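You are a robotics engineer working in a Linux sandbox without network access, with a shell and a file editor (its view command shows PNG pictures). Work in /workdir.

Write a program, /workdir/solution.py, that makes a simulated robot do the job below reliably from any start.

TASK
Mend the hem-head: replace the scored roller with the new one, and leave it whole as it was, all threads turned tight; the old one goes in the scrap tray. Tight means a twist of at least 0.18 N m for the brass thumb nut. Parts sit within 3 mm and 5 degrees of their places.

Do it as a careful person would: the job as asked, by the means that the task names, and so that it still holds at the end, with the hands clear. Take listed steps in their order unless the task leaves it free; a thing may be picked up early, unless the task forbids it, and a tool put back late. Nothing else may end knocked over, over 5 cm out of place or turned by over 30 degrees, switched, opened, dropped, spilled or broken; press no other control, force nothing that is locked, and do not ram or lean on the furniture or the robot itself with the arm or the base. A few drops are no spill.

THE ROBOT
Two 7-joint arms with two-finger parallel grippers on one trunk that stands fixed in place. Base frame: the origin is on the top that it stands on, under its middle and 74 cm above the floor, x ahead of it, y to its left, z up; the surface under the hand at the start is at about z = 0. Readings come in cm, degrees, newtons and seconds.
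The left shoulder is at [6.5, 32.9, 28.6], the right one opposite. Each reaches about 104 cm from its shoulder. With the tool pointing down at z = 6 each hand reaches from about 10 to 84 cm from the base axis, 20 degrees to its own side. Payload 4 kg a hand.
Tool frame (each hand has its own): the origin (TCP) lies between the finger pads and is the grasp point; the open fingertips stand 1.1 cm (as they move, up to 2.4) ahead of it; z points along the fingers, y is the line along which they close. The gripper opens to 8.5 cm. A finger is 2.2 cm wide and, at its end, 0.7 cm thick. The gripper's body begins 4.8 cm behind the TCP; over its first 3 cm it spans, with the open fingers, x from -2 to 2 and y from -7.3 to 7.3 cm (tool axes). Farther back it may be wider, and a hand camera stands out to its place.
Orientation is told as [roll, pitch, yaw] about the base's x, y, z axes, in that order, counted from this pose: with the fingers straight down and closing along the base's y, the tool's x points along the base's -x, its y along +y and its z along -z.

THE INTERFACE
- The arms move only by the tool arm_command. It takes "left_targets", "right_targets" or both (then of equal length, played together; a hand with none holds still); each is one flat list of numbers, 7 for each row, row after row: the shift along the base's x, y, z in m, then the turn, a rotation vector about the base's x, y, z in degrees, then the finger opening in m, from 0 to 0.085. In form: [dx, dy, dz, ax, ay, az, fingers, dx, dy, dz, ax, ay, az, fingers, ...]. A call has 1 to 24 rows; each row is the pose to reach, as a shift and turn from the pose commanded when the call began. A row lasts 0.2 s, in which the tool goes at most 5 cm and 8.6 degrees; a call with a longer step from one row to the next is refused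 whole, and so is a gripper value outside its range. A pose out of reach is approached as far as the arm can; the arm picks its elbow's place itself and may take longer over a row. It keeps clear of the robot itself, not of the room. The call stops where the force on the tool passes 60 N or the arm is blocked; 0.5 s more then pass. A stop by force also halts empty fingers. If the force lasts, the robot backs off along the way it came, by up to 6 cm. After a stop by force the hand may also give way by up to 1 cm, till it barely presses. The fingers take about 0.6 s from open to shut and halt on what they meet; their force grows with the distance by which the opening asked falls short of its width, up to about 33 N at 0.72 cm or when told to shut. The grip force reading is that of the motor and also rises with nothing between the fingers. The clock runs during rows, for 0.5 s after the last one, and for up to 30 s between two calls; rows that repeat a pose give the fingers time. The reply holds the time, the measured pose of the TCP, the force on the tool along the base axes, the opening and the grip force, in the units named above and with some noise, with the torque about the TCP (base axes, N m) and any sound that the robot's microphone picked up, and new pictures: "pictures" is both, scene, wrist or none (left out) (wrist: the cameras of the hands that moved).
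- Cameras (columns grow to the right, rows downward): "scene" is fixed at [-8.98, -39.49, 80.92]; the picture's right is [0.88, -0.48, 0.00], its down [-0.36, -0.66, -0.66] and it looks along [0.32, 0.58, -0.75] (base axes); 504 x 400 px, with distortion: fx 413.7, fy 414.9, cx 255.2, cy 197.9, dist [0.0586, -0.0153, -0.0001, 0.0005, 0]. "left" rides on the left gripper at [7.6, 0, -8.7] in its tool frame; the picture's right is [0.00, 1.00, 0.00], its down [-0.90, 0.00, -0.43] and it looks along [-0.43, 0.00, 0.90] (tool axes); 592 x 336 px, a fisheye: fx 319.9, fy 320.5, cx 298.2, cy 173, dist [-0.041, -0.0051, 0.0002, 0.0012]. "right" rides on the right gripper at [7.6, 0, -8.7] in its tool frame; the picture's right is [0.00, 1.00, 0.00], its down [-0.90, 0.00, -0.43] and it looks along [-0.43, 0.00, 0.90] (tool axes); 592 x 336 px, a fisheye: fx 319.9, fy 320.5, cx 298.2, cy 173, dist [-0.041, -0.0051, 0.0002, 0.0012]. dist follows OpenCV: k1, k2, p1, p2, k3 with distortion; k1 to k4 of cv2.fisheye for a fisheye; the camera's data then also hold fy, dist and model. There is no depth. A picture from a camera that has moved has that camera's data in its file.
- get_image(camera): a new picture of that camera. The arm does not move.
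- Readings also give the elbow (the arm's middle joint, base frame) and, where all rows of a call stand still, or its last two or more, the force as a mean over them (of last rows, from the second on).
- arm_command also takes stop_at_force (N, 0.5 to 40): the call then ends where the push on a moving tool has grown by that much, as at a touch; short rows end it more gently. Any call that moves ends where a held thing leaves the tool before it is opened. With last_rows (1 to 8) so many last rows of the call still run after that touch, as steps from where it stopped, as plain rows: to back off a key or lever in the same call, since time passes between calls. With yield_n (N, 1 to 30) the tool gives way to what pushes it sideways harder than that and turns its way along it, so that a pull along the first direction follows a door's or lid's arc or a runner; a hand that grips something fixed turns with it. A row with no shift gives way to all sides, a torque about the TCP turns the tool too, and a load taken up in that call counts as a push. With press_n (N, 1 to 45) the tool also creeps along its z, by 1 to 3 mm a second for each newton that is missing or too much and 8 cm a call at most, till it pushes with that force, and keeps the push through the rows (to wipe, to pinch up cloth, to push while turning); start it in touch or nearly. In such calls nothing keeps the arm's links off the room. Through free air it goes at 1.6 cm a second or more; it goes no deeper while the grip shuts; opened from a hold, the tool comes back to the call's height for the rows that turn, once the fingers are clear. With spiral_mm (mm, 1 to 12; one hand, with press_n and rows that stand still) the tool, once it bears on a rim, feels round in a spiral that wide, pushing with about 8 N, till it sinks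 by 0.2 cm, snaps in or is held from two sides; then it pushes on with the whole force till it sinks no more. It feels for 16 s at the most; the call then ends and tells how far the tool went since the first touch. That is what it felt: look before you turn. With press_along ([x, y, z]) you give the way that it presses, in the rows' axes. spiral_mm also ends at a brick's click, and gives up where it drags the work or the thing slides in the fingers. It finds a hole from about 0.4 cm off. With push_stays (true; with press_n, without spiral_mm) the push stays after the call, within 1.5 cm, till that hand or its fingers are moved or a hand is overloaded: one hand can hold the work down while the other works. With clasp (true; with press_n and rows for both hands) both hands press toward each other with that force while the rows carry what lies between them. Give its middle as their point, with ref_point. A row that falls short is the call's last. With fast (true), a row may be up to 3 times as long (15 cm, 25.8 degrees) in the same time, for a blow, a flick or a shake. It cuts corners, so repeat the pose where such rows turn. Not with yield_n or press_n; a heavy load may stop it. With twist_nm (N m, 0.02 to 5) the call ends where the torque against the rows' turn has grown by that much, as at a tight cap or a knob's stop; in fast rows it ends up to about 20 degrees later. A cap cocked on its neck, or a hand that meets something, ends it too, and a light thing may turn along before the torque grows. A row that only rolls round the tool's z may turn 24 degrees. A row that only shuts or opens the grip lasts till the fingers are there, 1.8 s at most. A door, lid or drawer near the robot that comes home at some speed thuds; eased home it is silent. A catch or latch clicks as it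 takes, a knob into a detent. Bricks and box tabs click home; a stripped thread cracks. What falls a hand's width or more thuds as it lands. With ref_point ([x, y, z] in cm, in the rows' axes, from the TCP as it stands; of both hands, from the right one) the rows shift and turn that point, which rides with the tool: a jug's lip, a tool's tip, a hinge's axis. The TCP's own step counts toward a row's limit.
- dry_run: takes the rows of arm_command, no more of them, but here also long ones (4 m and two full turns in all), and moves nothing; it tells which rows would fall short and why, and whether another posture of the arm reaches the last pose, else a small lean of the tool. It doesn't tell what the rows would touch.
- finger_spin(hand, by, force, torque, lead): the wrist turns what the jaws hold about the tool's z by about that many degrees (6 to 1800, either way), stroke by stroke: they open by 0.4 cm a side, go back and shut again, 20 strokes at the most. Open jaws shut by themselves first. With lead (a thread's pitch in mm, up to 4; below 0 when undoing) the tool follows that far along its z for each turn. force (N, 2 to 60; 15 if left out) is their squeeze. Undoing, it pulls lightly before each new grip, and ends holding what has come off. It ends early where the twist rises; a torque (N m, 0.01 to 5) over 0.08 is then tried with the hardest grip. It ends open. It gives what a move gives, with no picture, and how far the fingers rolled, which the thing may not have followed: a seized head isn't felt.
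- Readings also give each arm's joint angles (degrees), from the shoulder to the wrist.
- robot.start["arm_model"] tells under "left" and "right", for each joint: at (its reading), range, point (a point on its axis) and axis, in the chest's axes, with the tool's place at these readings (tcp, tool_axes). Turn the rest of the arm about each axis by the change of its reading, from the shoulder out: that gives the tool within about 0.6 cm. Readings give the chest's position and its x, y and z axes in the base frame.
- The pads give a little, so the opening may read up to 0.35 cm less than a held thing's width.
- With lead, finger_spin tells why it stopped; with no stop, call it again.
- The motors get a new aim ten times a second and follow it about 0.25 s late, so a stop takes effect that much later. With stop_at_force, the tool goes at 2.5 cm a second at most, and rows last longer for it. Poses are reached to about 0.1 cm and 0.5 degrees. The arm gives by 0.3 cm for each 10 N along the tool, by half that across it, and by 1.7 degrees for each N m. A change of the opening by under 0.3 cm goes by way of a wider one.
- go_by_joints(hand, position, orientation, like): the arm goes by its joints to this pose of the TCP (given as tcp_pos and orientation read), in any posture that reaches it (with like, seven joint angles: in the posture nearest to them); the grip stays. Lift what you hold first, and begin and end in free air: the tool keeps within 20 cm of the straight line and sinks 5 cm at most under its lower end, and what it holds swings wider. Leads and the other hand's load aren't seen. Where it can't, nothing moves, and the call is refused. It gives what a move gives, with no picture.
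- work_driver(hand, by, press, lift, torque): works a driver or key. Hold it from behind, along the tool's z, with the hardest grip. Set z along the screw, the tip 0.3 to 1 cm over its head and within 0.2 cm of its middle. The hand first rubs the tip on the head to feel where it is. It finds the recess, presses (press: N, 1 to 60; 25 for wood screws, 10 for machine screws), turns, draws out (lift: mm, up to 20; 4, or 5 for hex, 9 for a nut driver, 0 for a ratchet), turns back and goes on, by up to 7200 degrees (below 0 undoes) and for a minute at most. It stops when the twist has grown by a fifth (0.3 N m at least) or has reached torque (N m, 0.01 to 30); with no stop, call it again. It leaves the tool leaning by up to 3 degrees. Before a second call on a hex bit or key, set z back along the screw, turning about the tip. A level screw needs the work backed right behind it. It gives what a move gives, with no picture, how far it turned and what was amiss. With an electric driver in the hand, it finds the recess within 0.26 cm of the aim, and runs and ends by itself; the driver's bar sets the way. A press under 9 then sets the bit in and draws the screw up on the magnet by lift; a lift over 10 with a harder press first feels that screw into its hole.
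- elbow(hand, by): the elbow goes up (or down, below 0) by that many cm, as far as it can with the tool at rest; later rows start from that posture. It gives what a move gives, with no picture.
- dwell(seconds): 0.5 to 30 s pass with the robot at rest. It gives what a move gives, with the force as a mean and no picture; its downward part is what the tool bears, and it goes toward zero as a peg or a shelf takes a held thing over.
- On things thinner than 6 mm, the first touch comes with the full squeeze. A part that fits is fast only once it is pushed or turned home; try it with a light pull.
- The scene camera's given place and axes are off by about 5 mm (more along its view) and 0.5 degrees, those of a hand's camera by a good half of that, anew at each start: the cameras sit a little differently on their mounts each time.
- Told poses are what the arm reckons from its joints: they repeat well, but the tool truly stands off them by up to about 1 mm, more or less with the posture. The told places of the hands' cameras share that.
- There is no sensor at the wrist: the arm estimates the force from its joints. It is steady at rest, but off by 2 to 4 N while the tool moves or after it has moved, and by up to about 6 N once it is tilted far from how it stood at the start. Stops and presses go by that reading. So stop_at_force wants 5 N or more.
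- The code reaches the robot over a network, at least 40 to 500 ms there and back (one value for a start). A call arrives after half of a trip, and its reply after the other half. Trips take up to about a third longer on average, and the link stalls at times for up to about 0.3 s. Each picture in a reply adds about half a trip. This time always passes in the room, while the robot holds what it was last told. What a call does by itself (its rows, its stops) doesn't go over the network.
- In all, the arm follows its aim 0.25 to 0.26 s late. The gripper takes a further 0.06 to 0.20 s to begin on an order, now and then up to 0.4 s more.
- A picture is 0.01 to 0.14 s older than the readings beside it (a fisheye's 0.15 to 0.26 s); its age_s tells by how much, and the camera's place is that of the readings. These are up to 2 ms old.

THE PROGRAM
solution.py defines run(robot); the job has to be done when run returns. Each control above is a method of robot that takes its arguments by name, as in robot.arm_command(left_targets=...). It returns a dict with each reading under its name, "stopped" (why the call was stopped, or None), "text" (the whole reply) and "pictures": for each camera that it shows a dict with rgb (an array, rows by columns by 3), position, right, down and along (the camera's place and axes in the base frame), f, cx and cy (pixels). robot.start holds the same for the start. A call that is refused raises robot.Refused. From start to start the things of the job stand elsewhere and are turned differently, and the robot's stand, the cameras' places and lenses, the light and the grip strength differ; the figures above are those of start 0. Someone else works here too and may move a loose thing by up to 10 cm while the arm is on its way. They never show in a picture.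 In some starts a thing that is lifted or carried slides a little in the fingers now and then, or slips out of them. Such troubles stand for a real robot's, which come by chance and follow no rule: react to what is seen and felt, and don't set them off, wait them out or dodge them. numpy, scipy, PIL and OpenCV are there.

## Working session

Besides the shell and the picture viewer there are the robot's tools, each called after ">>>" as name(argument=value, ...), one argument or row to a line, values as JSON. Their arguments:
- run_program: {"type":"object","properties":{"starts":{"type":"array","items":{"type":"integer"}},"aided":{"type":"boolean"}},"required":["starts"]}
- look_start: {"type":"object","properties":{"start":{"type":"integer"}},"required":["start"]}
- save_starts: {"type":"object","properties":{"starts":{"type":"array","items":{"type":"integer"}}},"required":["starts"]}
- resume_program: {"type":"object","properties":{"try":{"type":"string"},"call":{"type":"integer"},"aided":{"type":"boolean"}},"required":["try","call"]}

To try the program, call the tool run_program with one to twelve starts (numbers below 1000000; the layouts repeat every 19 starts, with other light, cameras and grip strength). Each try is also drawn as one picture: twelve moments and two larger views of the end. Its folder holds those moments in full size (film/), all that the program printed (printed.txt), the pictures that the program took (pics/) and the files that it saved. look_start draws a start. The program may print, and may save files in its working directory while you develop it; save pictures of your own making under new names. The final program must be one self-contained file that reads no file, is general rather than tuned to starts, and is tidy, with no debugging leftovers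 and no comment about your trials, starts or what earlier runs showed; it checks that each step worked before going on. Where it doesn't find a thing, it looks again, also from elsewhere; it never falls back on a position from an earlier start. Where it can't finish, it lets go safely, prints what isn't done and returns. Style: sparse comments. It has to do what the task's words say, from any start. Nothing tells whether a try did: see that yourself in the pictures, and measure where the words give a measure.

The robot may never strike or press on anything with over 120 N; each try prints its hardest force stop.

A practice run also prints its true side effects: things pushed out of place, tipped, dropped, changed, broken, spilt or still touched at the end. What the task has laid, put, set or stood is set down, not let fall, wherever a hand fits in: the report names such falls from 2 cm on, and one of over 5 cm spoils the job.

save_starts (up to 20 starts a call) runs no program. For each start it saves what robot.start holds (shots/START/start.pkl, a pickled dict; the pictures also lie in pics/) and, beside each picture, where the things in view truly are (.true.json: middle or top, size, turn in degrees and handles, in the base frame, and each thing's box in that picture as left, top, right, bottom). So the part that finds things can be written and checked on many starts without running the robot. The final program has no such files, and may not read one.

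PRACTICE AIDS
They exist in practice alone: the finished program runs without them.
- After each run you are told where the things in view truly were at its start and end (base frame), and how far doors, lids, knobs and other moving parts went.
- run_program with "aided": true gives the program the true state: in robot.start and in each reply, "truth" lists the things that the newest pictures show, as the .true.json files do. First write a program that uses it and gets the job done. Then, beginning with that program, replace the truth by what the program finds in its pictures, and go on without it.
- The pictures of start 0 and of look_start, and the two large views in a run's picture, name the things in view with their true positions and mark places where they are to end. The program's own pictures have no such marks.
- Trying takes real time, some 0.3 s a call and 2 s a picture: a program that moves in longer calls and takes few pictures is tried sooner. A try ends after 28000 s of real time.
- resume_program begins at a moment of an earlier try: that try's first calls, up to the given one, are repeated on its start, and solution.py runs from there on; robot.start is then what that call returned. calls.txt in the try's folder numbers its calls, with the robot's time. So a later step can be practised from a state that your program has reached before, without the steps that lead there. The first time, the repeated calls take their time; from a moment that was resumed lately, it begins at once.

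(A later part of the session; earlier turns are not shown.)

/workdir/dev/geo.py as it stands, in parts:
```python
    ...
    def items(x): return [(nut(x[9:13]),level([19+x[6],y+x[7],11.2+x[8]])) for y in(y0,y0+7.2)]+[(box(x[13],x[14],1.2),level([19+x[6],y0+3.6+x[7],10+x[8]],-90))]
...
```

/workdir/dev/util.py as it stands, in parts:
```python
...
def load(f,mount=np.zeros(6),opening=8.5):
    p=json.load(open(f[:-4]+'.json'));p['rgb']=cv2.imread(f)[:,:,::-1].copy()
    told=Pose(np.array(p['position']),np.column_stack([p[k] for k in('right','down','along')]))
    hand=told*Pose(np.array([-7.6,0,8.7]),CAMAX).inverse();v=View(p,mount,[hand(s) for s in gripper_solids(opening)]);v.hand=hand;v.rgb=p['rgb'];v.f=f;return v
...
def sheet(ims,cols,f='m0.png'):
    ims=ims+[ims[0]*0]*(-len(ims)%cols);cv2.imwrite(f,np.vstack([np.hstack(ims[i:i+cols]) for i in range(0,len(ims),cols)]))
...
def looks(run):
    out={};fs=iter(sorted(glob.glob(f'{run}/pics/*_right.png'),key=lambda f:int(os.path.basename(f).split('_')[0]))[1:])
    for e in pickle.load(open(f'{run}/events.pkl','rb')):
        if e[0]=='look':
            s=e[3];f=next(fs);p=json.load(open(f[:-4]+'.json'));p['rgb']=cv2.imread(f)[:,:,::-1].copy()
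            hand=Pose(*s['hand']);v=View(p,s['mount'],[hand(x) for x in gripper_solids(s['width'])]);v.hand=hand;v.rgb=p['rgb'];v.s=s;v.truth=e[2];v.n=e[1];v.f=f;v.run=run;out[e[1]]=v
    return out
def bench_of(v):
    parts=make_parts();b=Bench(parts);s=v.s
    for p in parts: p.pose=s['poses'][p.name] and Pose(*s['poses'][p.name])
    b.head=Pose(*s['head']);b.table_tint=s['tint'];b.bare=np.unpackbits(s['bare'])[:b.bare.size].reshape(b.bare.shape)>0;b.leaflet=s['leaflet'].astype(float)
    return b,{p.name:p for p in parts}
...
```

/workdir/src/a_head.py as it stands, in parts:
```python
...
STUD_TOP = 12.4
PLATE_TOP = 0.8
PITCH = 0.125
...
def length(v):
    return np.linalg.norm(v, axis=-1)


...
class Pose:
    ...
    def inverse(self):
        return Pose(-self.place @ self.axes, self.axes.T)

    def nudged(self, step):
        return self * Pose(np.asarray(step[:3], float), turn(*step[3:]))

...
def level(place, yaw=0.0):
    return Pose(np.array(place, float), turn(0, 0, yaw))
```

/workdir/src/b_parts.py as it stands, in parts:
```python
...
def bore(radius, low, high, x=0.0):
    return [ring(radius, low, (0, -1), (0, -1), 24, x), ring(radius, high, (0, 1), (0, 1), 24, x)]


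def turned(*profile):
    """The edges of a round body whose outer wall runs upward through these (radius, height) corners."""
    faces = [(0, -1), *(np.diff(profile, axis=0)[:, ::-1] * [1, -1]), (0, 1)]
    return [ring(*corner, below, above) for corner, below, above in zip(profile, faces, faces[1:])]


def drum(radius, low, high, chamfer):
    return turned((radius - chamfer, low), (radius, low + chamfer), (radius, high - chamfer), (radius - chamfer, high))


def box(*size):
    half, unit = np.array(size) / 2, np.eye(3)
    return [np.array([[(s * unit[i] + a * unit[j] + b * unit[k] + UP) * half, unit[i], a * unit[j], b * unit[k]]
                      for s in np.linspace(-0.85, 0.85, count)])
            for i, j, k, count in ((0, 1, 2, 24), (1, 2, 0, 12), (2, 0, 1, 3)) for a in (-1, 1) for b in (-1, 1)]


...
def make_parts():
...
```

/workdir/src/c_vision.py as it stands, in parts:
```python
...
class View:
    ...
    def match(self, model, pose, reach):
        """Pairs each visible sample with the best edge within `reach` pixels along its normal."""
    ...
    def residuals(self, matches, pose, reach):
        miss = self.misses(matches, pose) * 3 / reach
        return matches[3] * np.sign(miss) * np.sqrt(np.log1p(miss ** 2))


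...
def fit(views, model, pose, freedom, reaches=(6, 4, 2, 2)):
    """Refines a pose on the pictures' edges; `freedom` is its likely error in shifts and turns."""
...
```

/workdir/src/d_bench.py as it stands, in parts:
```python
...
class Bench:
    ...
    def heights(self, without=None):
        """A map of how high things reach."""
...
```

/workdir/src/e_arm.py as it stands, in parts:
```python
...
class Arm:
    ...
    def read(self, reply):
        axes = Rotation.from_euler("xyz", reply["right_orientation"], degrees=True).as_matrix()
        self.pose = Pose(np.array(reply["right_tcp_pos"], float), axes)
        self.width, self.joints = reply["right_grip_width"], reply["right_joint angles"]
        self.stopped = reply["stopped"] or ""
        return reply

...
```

```bash
cd /workdir; for s in 0 4 5; do echo "#### $s"; grep -v '^      \.' runs/012_start$s/log.txt | cut -c1-220 | tail -7; grep '^      \.' runs/012_start$s/log.txt | tail -5 | cut -c8-200; done; echo '#### 1';  grep -v '^      \.' runs/012_start1/log.txt | cut -c1-200 | grep -A30 -e 'refit bridge' ; grep head runs/012_start1/log.txt; grep -A18 'refit post' runs/012_start1/log.txt | cut -c1-200
```

```text
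#### 0
  find 195 new roller 0.59 [30.8   7.98  0.  ] [0. 0. 0.] err [-0.1  -0.02  0.  ] true [30.9, 8.0, 1.0] tilt 0 yaw -179.0
  regard 201 0.6 [ 0.04 -0.   -2.85] [0. 0. 0.] err [-0.04 -0.    0.06] true [19.0, 6.0, 14.8] tilt 0 yaw -179.0
  lower gap 0.04
== refit spacer call 206 t 400.0
  find 209 spacer 0.77 [ 24.06 -13.46   0.  ] [0. 0. 0.] err [-0.04  0.04  0.  ] true [24.1, -13.5, 0.6] tilt 0 yaw -92.0
  regard 215 0.68 [ 0.12  0.   -2.55] [0. 0. 0.] err [-0.15 -0.02 -0.03] true [19.0, 6.0, 14.5] tilt 0 yaw -92.0
  lower gap 2.82
 213 arm_c  411.4 [18.92, 6.05, 16.4] [-0.1, 0.0, -140.0] F [0.7, -0.5, 0.3] -0.08 w 2.55 32.7 j [61, 24, -14, 105, 7, 51, -39] 
 214 dwell {'seconds': 0.5} 412.4 [18.94, 6.05, 16.42] [-0.1, 0.0, -140.0] F [0.8, -0.3, 0.5] -0.1 w 2.55 32.8 j [61, 24, -14, 105, 7, 51, -39] 
 216 arm_c  413.3 [18.97, 6.13, 15.51] [-0.1, 0.0, -139.9] F [-0.4, -0.2, 0.9] -0.14 w 2.55 32.1 j [61, 25, -14, 106, 8, 50, -39] 
 217 arm_c {'stop_at_force': 6} 415.9 [19.01, 6.05, 12.26] [-0.1, 0.0, -140.0] F [1.2, 0.0, -0.1] -0.08 w 2.55 33.0 j [62, 28, -13, 108, 9, 44, -40] STOP
 218 arm_c {'stop_at_force': 6} 416.9 [19.01, 6.08, 12.27] [0.0, -0.1, -140.0] F [0.0, -1.7, 0.5] -0.1 w 2.55 32.7 j [62, 28, -13, 108, 9, 44, -40] STOP
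#### 4
    ! 1 left joints allow a turn about the tool's z of: [290.0, -70.0]
== survey call 1 t 2.8
  find 25 scrap tray 0.69 [17.1  -0.29  0.  ] [ 0.   0.  58.1] err [ 0.1   0.01 -0.  ] true [17.0, -0.3, 1.4] tilt 0 yaw 58.0
  find 25 new roller 0.89 [ 5.91 14.19  0.  ] [0. 0. 0.] err [ 0.11 -0.01  0.  ] true [5.8, 14.2, 1.0] tilt 0 yaw 132.0
  head [18.99 26.01 -0.  ] [ 0.  -0.  89.8] mount [-0.53  0.15 -0.46  0.15 -0.27 -0.  ]
== lay_aside post nut call 25 t 37.7
    ! 26 right hand out of reach, approached as far as the arm can: row 13 (row 13: joint 4 at its end (1 is at the shoulder); short by 0.4 cm and 4.0 degrees)
 20 arm_c  32.7 [19.19, 28.6, 16.94] [0.1, -0.1, -114.7] F [0.9, 0.8, 0.3] -0.01 w 8.52 0.1 j [80, 51, 6, 53, -4, 77, -10] 
 21 dwell {'seconds': 0.5} 34.0 [19.18, 28.61, 16.98] [0.1, -0.1, -114.9] F [1.0, 1.7, 0.6] -0.05 w 8.52 0.1 j [80, 50, 6, 53, -4, 77, -10] 
 23 arm_c  36.5 [19.16, 28.67, 17.03] [0.1, 0.0, -62.1] F [0.4, 0.3, 2.2] -0.12 w 8.52 0.0 j [75, 51, -6, 53, 5, 76, 37] 
 24 dwell {'seconds': 0.5} 37.7 [19.14, 28.68, 17.01] [0.1, 0.0, -62.3] F [1.2, -0.1, 1.5] -0.11 w 8.52 0.1 j [75, 51, -6, 53, 5, 76, 37] 
 26 arm_c  46.4 [18.94, 32.78, 28.34] [-0.4, 0.3, -136.2] F [-0.4, 0.2, 1.5] -0.1 w 4.52 0.0 j [78, 66, -57, 2, 56, 113, -36] 
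#### 5
  find 25 new roller 0.81 [10.66 -1.71  0.  ] [0. 0. 0.] err [-0.04 -0.11  0.  ] true [10.7, -1.6, 1.0] tilt 0 yaw -69.0
  head [18.98 15.93 -0.  ] [ 0.   0.  89.9] mount [-0.22  0.35  0.03  0.27  0.04  0.07]
== lay_aside post nut call 25 t 32.2
  regard 76 0.75 [-0.02  0.   -2.7 ] [0. 0. 0.] err [-0.06 -0.15  0.01] true [19.1, 2.2, 6.9] tilt 0 yaw -36.0
  lower gap 0.03
== lay_aside shaft nut call 81 t 160.8
    ! 128 heard: thud | stopped in row 10 (right hand): the held thing left the tool; the commanded pose is now the measured one
 124 arm_c  265.4 [18.99, 15.91, 14.58] [0.2, -0.1, -80.2] F [2.5, -0.1, -0.2] 0.08 w 2.88 43.1 j [60, 38, -26, 87, 18, 59, 10] 
 125 arm_c  268.0 [18.94, 15.95, 14.56] [-0.1, 0.1, 159.9] F [1.9, 0.1, -0.1] 0.04 w 3.87 0.1 j [109, 47, 60, 90, -43, 69, -60] 
 126 arm_c  270.7 [18.98, 15.95, 14.56] [0.3, -0.2, -80.0] F [1.0, 0.1, -1.1] 0.02 w 2.88 42.6 j [59, 39, -27, 87, 19, 59, 9] 
 127 arm_c {'stop_at_force': 6} 272.1 [18.97, 15.96, 15.0] [0.2, -0.1, -80.1] F [0.7, 0.8, -1.6] 0.05 w 2.88 42.8 j [59, 38, -27, 87, 19, 59, 9] 
 128 arm_c  274.6 [25.1, 4.99, 8.49] [-0.2, -0.3, -132.9] F [1.5, -1.3, -1.0] 0.05 w 0.0 34.6 j [54, 34, -12, 108, 10, 40, -25] STOP
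#### 1
== refit bridge call 235 t 460.4
  find 238 bridge 0.88 [26.04 -7.42  0.  ] [ 0.   0.  39.8] err [-0.06 -0.02  0.  ] true [26.1, -7.4, 0.6] tilt 0 yaw -140.0
  regard 244 0.74 [-0.01  0.   -2.55] [0. 0. 0.] err [-0.02 -0.03 -0.04] true [19.0, 19.6, 14.5] tilt 0 yaw -90.0
  lower gap -0.07
== refit shaft nut call 249 t 483.4
  find 252 shaft nut 0.79 [26.49  3.95  0.  ] [0. 0. 0.] err [-0.01  0.05  0.  ] true [26.5, 3.9, 0.9] tilt 0 yaw -36.0
  regard 258 0.78 [ 0.06 -0.   -2.7 ] [0. 0. 0.] err [-0.06  0.    0.02] true [19.0, 16.0, 14.8] tilt 1 yaw -36.0
  lower gap 0.02
    ! 322 stopped in row 4 (right hand): the torque grew by the amount asked; the commanded pose is now the measured one
== tighten shaft nut call 322 t 642.8
    ! 325 fingers rolled: 22.0 | strokes: 2 | stopped: the twist at the wrist rose to the torque asked for
== refit post nut call 326 t 659.9
    ! 328 right hand out of reach, approached as far as the arm can: row 1
  find 330 post nut 0.78 [19.    2.11  0.  ] [0. 0. 0.] err [-0.1   0.01  0.  ] true [19.1, 2.1, 0.9] tilt 0 yaw -36.0
  regard 336 0.68 [ 0.08  0.   -2.74] [0. 0. 0.] err [-0.05 -0.07  0.03] true [18.9, 23.2, 14.8] tilt 0 yaw -35.0
  lower gap -0.00
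  head [18.96 16.02  0.  ] [ 0.  -0.  89.8] mount [-0.21 -0.1   0.35 -0.1   0.28  0.12]
== refit post nut call 326 t 659.9
      . 327 arm_c  662.5 [18.99, 1.98, 8.69] [0.1, 0.0, -140.0] F [-1.5, 1.4, -1.2] -0.05 w 8.53 0.1 j [35, 39, -50, 117, 43, 45, -72] 
      . 328 elbow {'by': 20} 664.4 [18.99, 2.03, 8.7] [0.1, 0.0, -140.0] F [-2.0, 0.4, -2.7] -0.12 w 8.53 0.0 j [56, 30, -18, 117, 16, 35, -45] 
    ! 328 right hand out of reach, approached as far as the arm can: row 1
      . 329 dwell {'seconds': 0.5} 665.6 [18.99, 2.03, 8.69] [0.1, 0.0, -140.0] F [-2.0, 0.3, -2.6] -0.15 w 8.53 0.0 j [56, 30, -18, 117, 16, 35, -45] 
  find 330 post nut 0.78 [19.    2.11  0.  ] [0. 0. 0.] err [-0.1   0.01  0.  ] true [19.1, 2.1, 0.9] tilt 0 yaw -36.0
      . 331 arm_c  667.2 [18.96, 2.13, 5.51] [0.1, 0.0, -140.0] F [-0.9, 0.8, -1.0] 0.01 w 4.51 0.1 j [58, 34, -16, 119, 18, 30, -47] 
      . 332 arm_c {'stop_at_force': 8} 669.2 [18.91, 2.09, 2.69] [0.1, -0.1, -140.0] F [-4.6, 1.5, 0.5] 0.06 w 4.51 0.0 j [60, 37, -13, 120, 20, 25, -49] 
      . 333 arm_c  670.8 [18.93, 2.12, 2.74] [0.1, 0.0, -140.0] F [-3.4, 1.3, 0.4] 0.04 w 2.88 32.8 j [60, 37, -13, 120, 20, 25, -49] 
      . 334 arm_c  674.0 [18.91, 23.21, 16.68] [0.1, 0.0, -140.0] F [-1.4, -1.5, -1.4] 0.08 w 2.88 33.0 j [68, 44, -18, 69, 14, 69, -46] 
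      . 335 dwell {'seconds': 0.5} 675.2 [18.91, 23.18, 16.67] [0.1, 0.0, -140.0] F [-1.5, -1.3, -1.6] 0.16 w 2.88 32.7 j [68, 44, -18, 69, 13, 69, -46] 
  regard 336 0.68 [ 0.08  0.   -2.74] [0. 0. 0.] err [-0.05 -0.07  0.03] true [18.9, 23.2, 14.8] tilt 0 yaw -35.0
      . 337 arm_c  677.7 [18.99, 23.28, 15.81] [-0.1, 0.0, -80.3] F [-2.6, 1.0, -1.2] -0.04 w 2.88 32.7 j [62, 47, -32, 69, 24, 70, 7] 
      . 338 arm_c {'stop_at_force': 6} 678.7 [18.95, 23.23, 15.1] [-0.1, -0.1, -80.3] F [-0.9, -0.1, -0.9] 0.13 w 2.88 32.9 j [62, 48, -31, 70, 24, 69, 7] 
      . 339 arm_c {'stop_at_force': 6} 680.9 [18.97, 23.26, 14.66] [0.0, 0.0, -80.3] F [-1.5, -1.8, -0.6] -0.03 w 2.88 33.1 j [62, 48, -31, 70, 24, 68, 6] STOP
  lower gap -0.00
      . 340 arm_c {'press_n': 4, 'twist_nm': 0.3} 685.1 [19.03, 23.2, 14.62] [0.1, 0.0, 160.0] F [-0.4, -2.0, 3.5] 0.05 w 2.88 32.8 j [76, 44, -1, 71, 1, 65, -97] 
      . 341 arm_c {'stop_at_force': 6} 686.7 [19.02, 23.2, 14.62] [0.1, 0.1, 160.0] F [1.4, 0.1, -4.8] -0.02 w 2.88 32.4 j [76, 44, -1, 71, 1, 65, -97] 
      . 342 arm_c  687.6 [19.02, 23.2, 14.62] [0.1, 0.1, 160.0] F [0.8, -2.8, 2.9] 0.02 w 2.88 32.3 j [76, 44, -1, 71, 1, 65, -97] 
```

View /workdir/runs/012_start2/film.png

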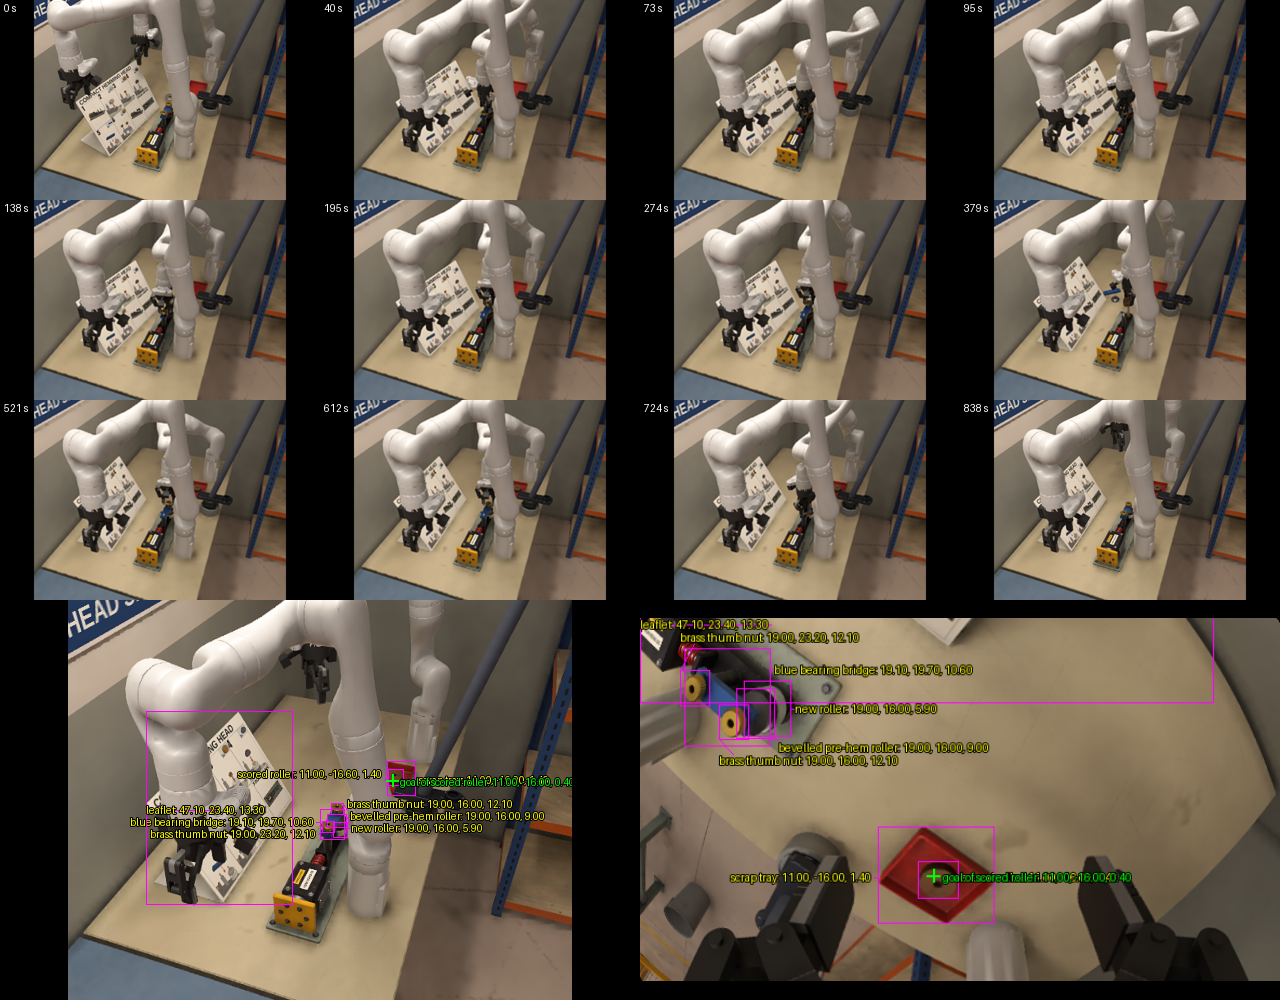

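```bash
cd /workdir && grep '^      \.' runs/012_start2/log.txt | sed 's/{[^}]*}//' | awk '$4>=265 && $4<=385' | cut -c8-110 | awk 'NR%2==0'; grep -e '^==' runs/012_start2/log.txt | head -9; ls runs/012_start5/film; python3 - <<'E'
import pickle
for s in (0,1,2,3,5):
    last={}
    for e in pickle.load(open(f'/workdir/runs/012_start{s}/events.pkl','rb')):
        if e[0]=='look':
            for t in e[2]:
                if t['name'] in('leaflet','scrap tray') and 'centre' in t:
                    if last.get(t['name'],t['centre'])!=t['centre']: print(s,e[1],t['name'],t['centre'])
                    last[t['name']]=t['centre']
E
```

```text
 119 arm_c  266.4 [19.04, 16.1, 14.57] [0.2, 0.2, -79.8] F [-3.6, -1.9, -0.4] 0.06 w 2.89 36.5 j [59, 3
 121 arm_c  270.0 [19.13, 16.02, 14.57] [0.1, 0.0, 159.9] F [-0.5, -0.5, -0.2] 0.1 w 3.91 0.0 j [108, 4
 123 arm_c  274.1 [19.04, 16.07, 14.62] [0.2, 0.1, -79.8] F [-2.1, -0.3, -0.1] 0.12 w 2.89 36.0 j [59, 
 125 arm_c  277.6 [19.03, 15.95, 14.63] [-0.1, -0.1, 159.9] F [0.9, -1.2, -0.8] 0.06 w 3.91 0.2 j [108,
 127 arm_c  281.7 [19.14, 15.98, 15.09] [-0.2, -0.2, -80.0] F [-0.4, -1.2, 0.3] -0.06 w 2.89 35.3 j [58
 129 dwell  285.4 [24.46, 3.95, 8.61] [0.1, 0.0, -124.9] F [-0.4, 0.1, -1.8] 0.05 w 2.89 36.0 j [53, 33
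 133 arm_c  288.3 [24.53, 4.09, 5.65] [0.1, 0.0, -124.9] F [-1.4, -1.3, -2.9] 0.02 w 2.89 36.2 j [54, 3
 135 arm_c  292.1 [24.51, 4.01, 2.78] [0.1, 0.0, -124.9] F [-2.0, -0.1, -0.9] 0.05 w 2.89 35.7 j [55, 4
 137 arm_c  294.0 [24.57, 4.08, 5.66] [0.1, 0.1, -124.9] F [-1.6, -2.0, -1.1] 0.02 w 4.52 0.0 j [54, 36
 139 arm_c  298.5 [19.1, 19.54, 12.54] [-0.1, -0.2, -90.0] F [-1.6, -0.3, 0.4] 0.08 w 4.52 0.0 j [63, 4
 141 arm_c  302.3 [19.05, 19.51, 15.43] [-0.1, -0.2, -90.0] F [-1.7, -0.3, -1.1] 0.03 w 3.0 36.1 j [62,
 143 dwell  307.9 [36.5, -5.59, 8.53] [0.0, -0.2, -140.3] F [-2.2, -2.4, -0.6] -0.04 w 3.0 35.7 j [34, 
 147 arm_c  310.7 [36.32, -5.61, 5.5] [0.0, -0.3, -140.3] F [-1.6, 0.7, -2.6] 0.0 w 3.0 35.7 j [35, 36,
 149 arm_c  314.3 [36.43, -5.51, 2.9] [-0.1, -0.1, -140.3] F [-0.7, -0.1, -0.7] 0.07 w 3.0 35.6 j [36, 
 151 arm_c  316.8 [36.44, -5.56, 2.9] [0.0, -0.1, -140.3] F [-1.1, -0.6, -1.0] 0.02 w 4.52 0.0 j [36, 3
 153 arm_c  321.5 [19.05, 16.0, 13.06] [0.1, 0.0, -139.8] F [-1.5, -0.3, -1.4] 0.1 w 6.52 0.0 j [69, 37
 155 arm_c  325.1 [19.07, 15.99, 10.26] [-0.1, 0.1, -139.8] F [-0.5, -0.6, -1.3] 0.0 w 4.88 36.0 j [69,
 157 arm_c  331.0 [37.97, 18.47, 8.13] [0.0, 0.1, -155.0] F [-0.4, -0.2, -2.5] 0.13 w 4.88 35.2 j [56, 
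 160 arm_c  335.5 [32.03, 0.54, 8.14] [-0.1, 0.1, -94.9] F [-1.7, 0.2, -1.4] 0.05 w 4.88 35.5 j [37, 36
 163 dwell  338.0 [32.02, 0.52, 8.18] [-0.1, 0.1, -94.9] F [-1.6, 0.6, -1.7] 0.04 w 4.88 36.0 j [37, 35
 166 arm_c  341.5 [32.01, 0.65, 2.64] [-0.1, 0.1, -94.9] F [0.7, -0.1, -3.3] 0.03 w 4.88 35.6 j [40, 42
 168 arm_c  344.6 [32.0, 0.66, 2.18] [-0.1, 0.1, -94.9] F [-0.5, -0.6, -1.0] -0.04 w 6.55 0.2 j [40, 42
 170 arm_c  348.8 [19.05, 15.98, 11.71] [-0.1, 0.0, -139.8] F [-1.0, -1.3, 0.5] 0.09 w 4.16 0.0 j [69, 
 172 arm_c  351.5 [19.09, 16.01, 9.41] [-0.1, 0.0, -139.8] F [-0.3, -1.4, -0.5] 0.0 w 2.6 36.0 j [69, 4
 174 arm_c  358.3 [16.01, -4.5, 8.48] [0.0, 0.0, -125.1] F [-1.1, -2.8, -1.7] 0.09 w 2.6 36.1 j [59, 23
 177 dwell  360.8 [16.01, -4.49, 8.48] [0.0, 0.0, -125.1] F [-0.9, -2.2, -1.2] 0.06 w 2.6 35.6 j [59, 2
 180 arm_c  364.3 [16.06, -4.42, 3.04] [0.0, 0.0, -125.1] F [-0.5, -0.9, -2.5] 0.04 w 2.6 36.3 j [64, 3
 182 arm_c  367.4 [16.1, -4.4, 2.53] [0.0, 0.0, -125.0] F [-1.3, 0.3, 0.1] 0.14 w 4.08 0.0 j [64, 33, -
 184 arm_c  371.7 [19.11, 16.01, 10.81] [0.0, -0.2, -140.0] F [-1.6, -0.8, -0.4] 0.01 w 7.09 0.0 j [69,
 186 arm_c  375.0 [19.11, 15.98, 7.72] [0.0, -0.1, -140.0] F [-1.0, 0.3, 0.2] 0.01 w 5.47 35.8 j [69, 4
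 188 arm_c  383.8 [11.09, -16.21, 11.18] [10.6, -9.5, -155.8] F [-2.1, 0.2, -5.1] 0.09 w 5.47 35.4 j [6
== survey call 1 t 2.5
== lay_aside post nut call 25 t 34.5
== lay_aside shaft nut call 81 t 167.9
== lay_aside bridge call 137 t 294.0
== lay_aside bevelled roller call 152 t 317.6
== lay_aside spacer call 169 t 345.4
== scrap scored roller call 183 t 368.2
== refit new roller call 196 t 393.6
== refit spacer call 210 t 416.9
00_0s.png
01_18s.png
02_38s.png
03_59s.png
04_76s.png
05_92s.png
06_108s.png
07_133s.png
08_157s.png
09_197s.png
10_234s.png
11_275s.png
2 144 leaflet [45.4, 23.3, 13.3]
2 159 leaflet [47.1, 23.4, 13.3]
```

View /workdir/runs/012_start5/film.png

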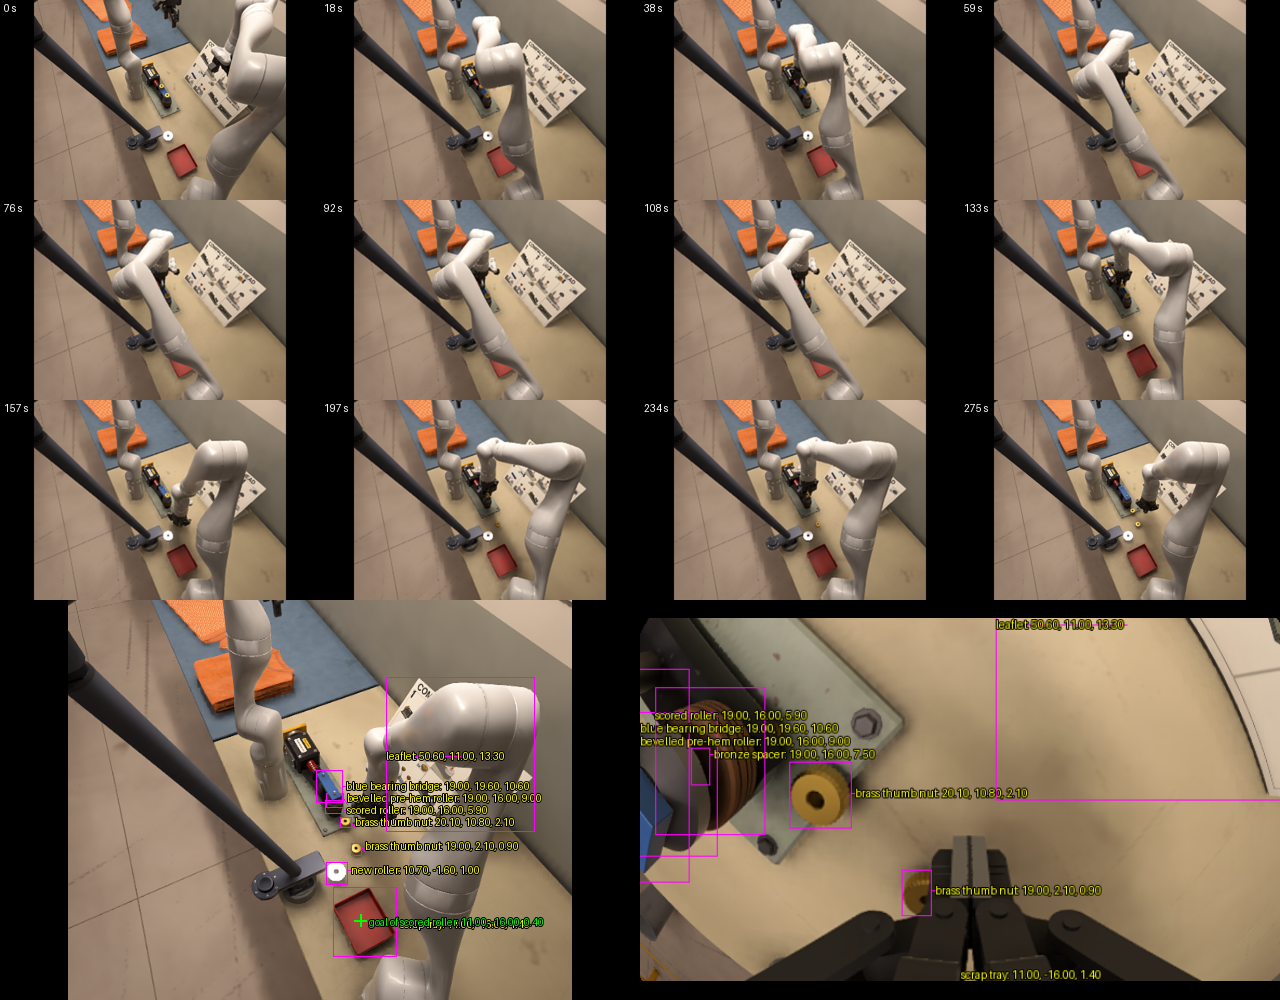

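```bash
cd /workdir && sed -i 's/PLATE_TOP = 0.8/PLATE_TOP = 1.2/' src/a_head.py && cat > dev/t3.py <<'E'
exec(open('dev/util.py').read())
ims=[]
for r in sys.argv[1:]:
    L=list(looks(r).values());b,P=bench_of(L[8])
    row=[cv2.resize(v.rgb[::-1,::-1,::-1],(444,252)) for v in L[1:3]]
    H=b.heights();i=np.dstack([np.clip(H*9,0,255),b.bare*120,(H>0)*150]).astype(np.uint8);row.append(cv2.resize(i,(375,252),interpolation=0))
    ims.append(np.hstack(row))
sheet(ims,1)
E
python3 dev/t3.py runs/012_start{1,2,3,5}
```

```text
(no output)
```

View /workdir/m0.png

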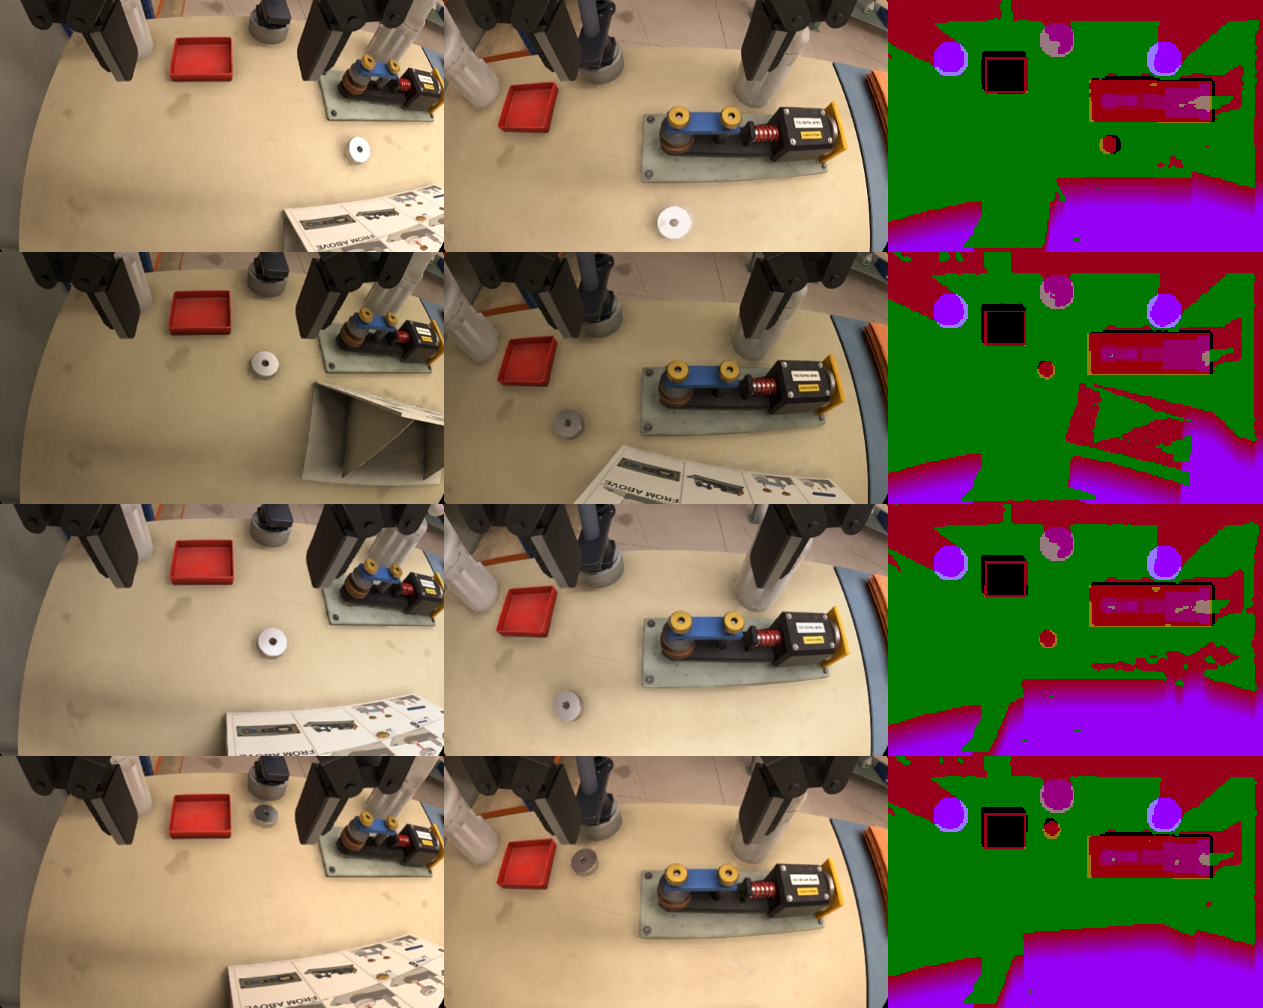

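```bash
cd /workdir && cat > dev/t4.py <<'E'
exec(open('dev/util.py').read())
runs=[r for a in sys.argv[1:] for r in glob.glob(a)]
P={p.name:p for p in make_parts()};data={}
kind=lambda n:'nut' if 'nut' in n else 'roller' if n in('new roller','scored roller') else n
for r in runs:
    L=looks(r)
    for l in open(r+'/log.txt'):
        w=l.split()
        if w and w[0]=='regard':
            v=L[int(w[1])];n=v.s['held'];data.setdefault(kind(n),[]).append((v,v.hand*Pose(*v.s['grasp']),'held'))
        if w and w[0]=='find' and 'tray' not in l and '[' in l and int(w[1])>40:
            v=L[int(w[1])];n=l.split('[')[0].split(None,2)[2].rsplit(None,1)[0];a=[np.array(x.split(']')[0].split(),float) for x in l.split('[')[1:3]]
            data.setdefault(kind(n),[]).append((v,level(a[0],a[1][2] if n=='bridge' else v.hand.yaw),'table'))
M={'roller':(lambda r,c,b,d:drum(r,0,2,c)+bore(b,d,2-d),[2.79,.1,.7,.05]),
'spacer':(lambda r,c,b,d:drum(r,0,1.2,c)+bore(b,d,1.2-d),[1.3,.08,.7,.05]),
'bevelled roller':(lambda r,c,h,t,b,d:turned((r-c,0),(r,c),(r,h),(t,1.8))+bore(b,d,1.8-d),[2.5,.08,.6,1.6,.7,.05]),
'bridge':(lambda l,w,b:box(l,w,1.2)+bore(b,0,1.2,3.6)+bore(b,0,1.2,-3.6),[10.4,2.98,.47]),
'nut':(lambda r,c,lo,b,d:drum(r,lo,1.8,c)+bore(b,d,1.8-d),[1.5,.1,.75,.445,.05])}
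for k,D in data.items():
    f,x=M[k];x=np.array(x);m0=np.concatenate(f(*x));poses=[p for v,p,t in D]
    def rep(tag,m):
        R=[fit([v],m,p,(.3,.3,0,0,0,0 if k!='bridge' else 1)) for v,p,t in D];F=[fit([v],m,p,(.3,.1,.3,.5,5,0)) for (v,_,t),(q,p) in zip(D,R)]
        for T in('held','table'):
            I=[i for i,d in enumerate(D) if d[2]==T]
            dx=np.array([(D[i][1].inverse()*R[i][1]).place[:2] for i in I]);fz=np.array([[*(R[i][1].inverse()*F[i][1]).place[::2],Rotation.from_matrix((R[i][1].inverse()*F[i][1]).axes).as_rotvec(degrees=True)[1]] for i in I])
            print(' ',tag,T,len(I),'sup %.2f/%.2f'%(np.mean([R[i][0] for i in I]),min(R[i][0] for i in I)),'dxy',dx.mean(0),dx.std(0),'free',fz.mean(0).round(2),fz.std(0).round(2))
    print(k);rep('old',m0)
    for it in range(5):
        m=np.concatenate(f(*x));poses=[fit([v],m,p,(.3,.3,0,0,0,0 if k!='bridge' else 1),(3,2))[1] for (v,_,t),p in zip(D,poses)]
        ms=[]
        for (v,_,t),p in zip(D,poses):
            mt=v.match(m,p,2);ms.append(([np.argmin(length(m[:,0]-q)) for q in mt[0]],mt))
        def err(y):
            m=np.concatenate(f(*y[:len(x)]));s=y[len(x):].reshape(-1,2)
            return np.concatenate([(y[:len(x)]-x)/.2,s.ravel()/.3]+[v.residuals((m[i,0],*mt[1:]),p.nudged([*d,0,0,0,0]),2) for (v,_,t),p,d,(i,mt) in zip(D,poses,s,ms)])
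        x=least_squares(err,np.r_[x,np.zeros(2*len(D))],method='lm',ftol=1e-5).x[:len(x)]
    print('  ->',x);rep('new',np.concatenate(f(*x)))
E
python3 dev/t4.py 'runs/011*' 'runs/012*'
```

```text
nut
  old held 17 sup 0.76/0.70 dxy [-0.001 -0.011] [0.05  0.033] free [-0.04  0.05  0.5 ] [0.04 0.05 0.62]
  old table 6 sup 0.79/0.78 dxy [-0.001  0.001] [0.002 0.004] free [-0.01  0.01  0.49] [0.01 0.02 0.42]
  -> [1.495 0.074 0.782 0.453 0.011]
  new held 17 sup 0.78/0.71 dxy [-0.017 -0.013] [0.049 0.033] free [ 0.01 -0.01 -0.07] [0.04 0.06 0.35]
  new table 6 sup 0.79/0.77 dxy [-0.012  0.   ] [0.002 0.004] free [ 0.01 -0.   -0.6 ] [0.01 0.02 0.49]
bridge
  old held 8 sup 0.85/0.53 dxy [ 0.018 -0.013] [0.048 0.031] free [-0.   -0.   -0.02] [0.02 0.11 0.09]
  old table 3 sup 0.85/0.83 dxy [0.001 0.   ] [0.002 0.002] free [-0.03  0.03 -1.12] [0.04 0.02 0.87]
  -> [10.401  2.994  0.472]
  new held 8 sup 0.85/0.50 dxy [ 0.019 -0.012] [0.048 0.034] free [ 0.01 -0.02 -0.19] [0.02 0.12 0.09]
  new table 3 sup 0.86/0.84 dxy [-0.001  0.001] [0.002 0.002] free [-0.06 -0.01 -1.27] [0.04 0.01 0.31]
bevelled roller
  old held 8 sup 0.64/0.61 dxy [ 0.07 -0.01] [0.05  0.022] free [-0.06  0.1   0.05] [0.01 0.01 0.17]
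  old table 3 sup 0.56/0.55 dxy [-0.002 -0.007] [0.006 0.002] free [-0.07  0.39 -2.68] [0.02 0.04 0.8 ]
  -> [2.524 0.055 0.875 1.618 0.669 0.165]
  new held 8 sup 0.84/0.81 dxy [ 0.094 -0.006] [0.048 0.024] free [-0.01  0.01  0.12] [0.01 0.01 0.18]
  new table 3 sup 0.85/0.83 dxy [ 0.019 -0.002] [0.005 0.006] free [ 0.03 -0.07 -0.46] [0.01 0.03 0.05]
spacer
  old held 10 sup 0.73/0.70 dxy [ 0.054 -0.011] [0.038 0.032] free [-0.09  0.13  0.02] [0.01 0.01 0.23]
  old table 5 sup 0.76/0.74 dxy [0.001 0.003] [0.005 0.006] free [-0.02  0.07 -0.57] [0.02 0.04 0.39]
  -> [1.3   0.049 0.643 0.088]
  new held 10 sup 0.88/0.85 dxy [ 0.053 -0.012] [0.037 0.036] free [-0.02  0.02  0.49] [0.01 0.01 0.29]
  new table 5 sup 0.85/0.83 dxy [-0.004  0.001] [0.003 0.005] free [ 0.02 -0.03 -0.66] [0.02 0.02 1.69]
roller
  old held 5 sup 0.65/0.60 dxy [ 0.037 -0.005] [0.026 0.029] free [-0.07  0.09  1.09] [0.02 0.03 0.47]
  old table 5 sup 0.59/0.58 dxy [ 0.006 -0.001] [0.016 0.009] free [ 0.   -0.01  0.24] [0.03 0.04 0.36]
  -> [2.82  0.145 0.654 0.141]
  new held 5 sup 0.77/0.69 dxy [ 0.053 -0.014] [0.027 0.028] free [-0.04  0.05  0.49] [0.01 0.01 0.22]
  new table 5 sup 0.62/0.61 dxy [ 0.025 -0.008] [0.015 0.01 ] free [ 0.01 -0.06  0.62] [0.02 0.03 0.37]
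```

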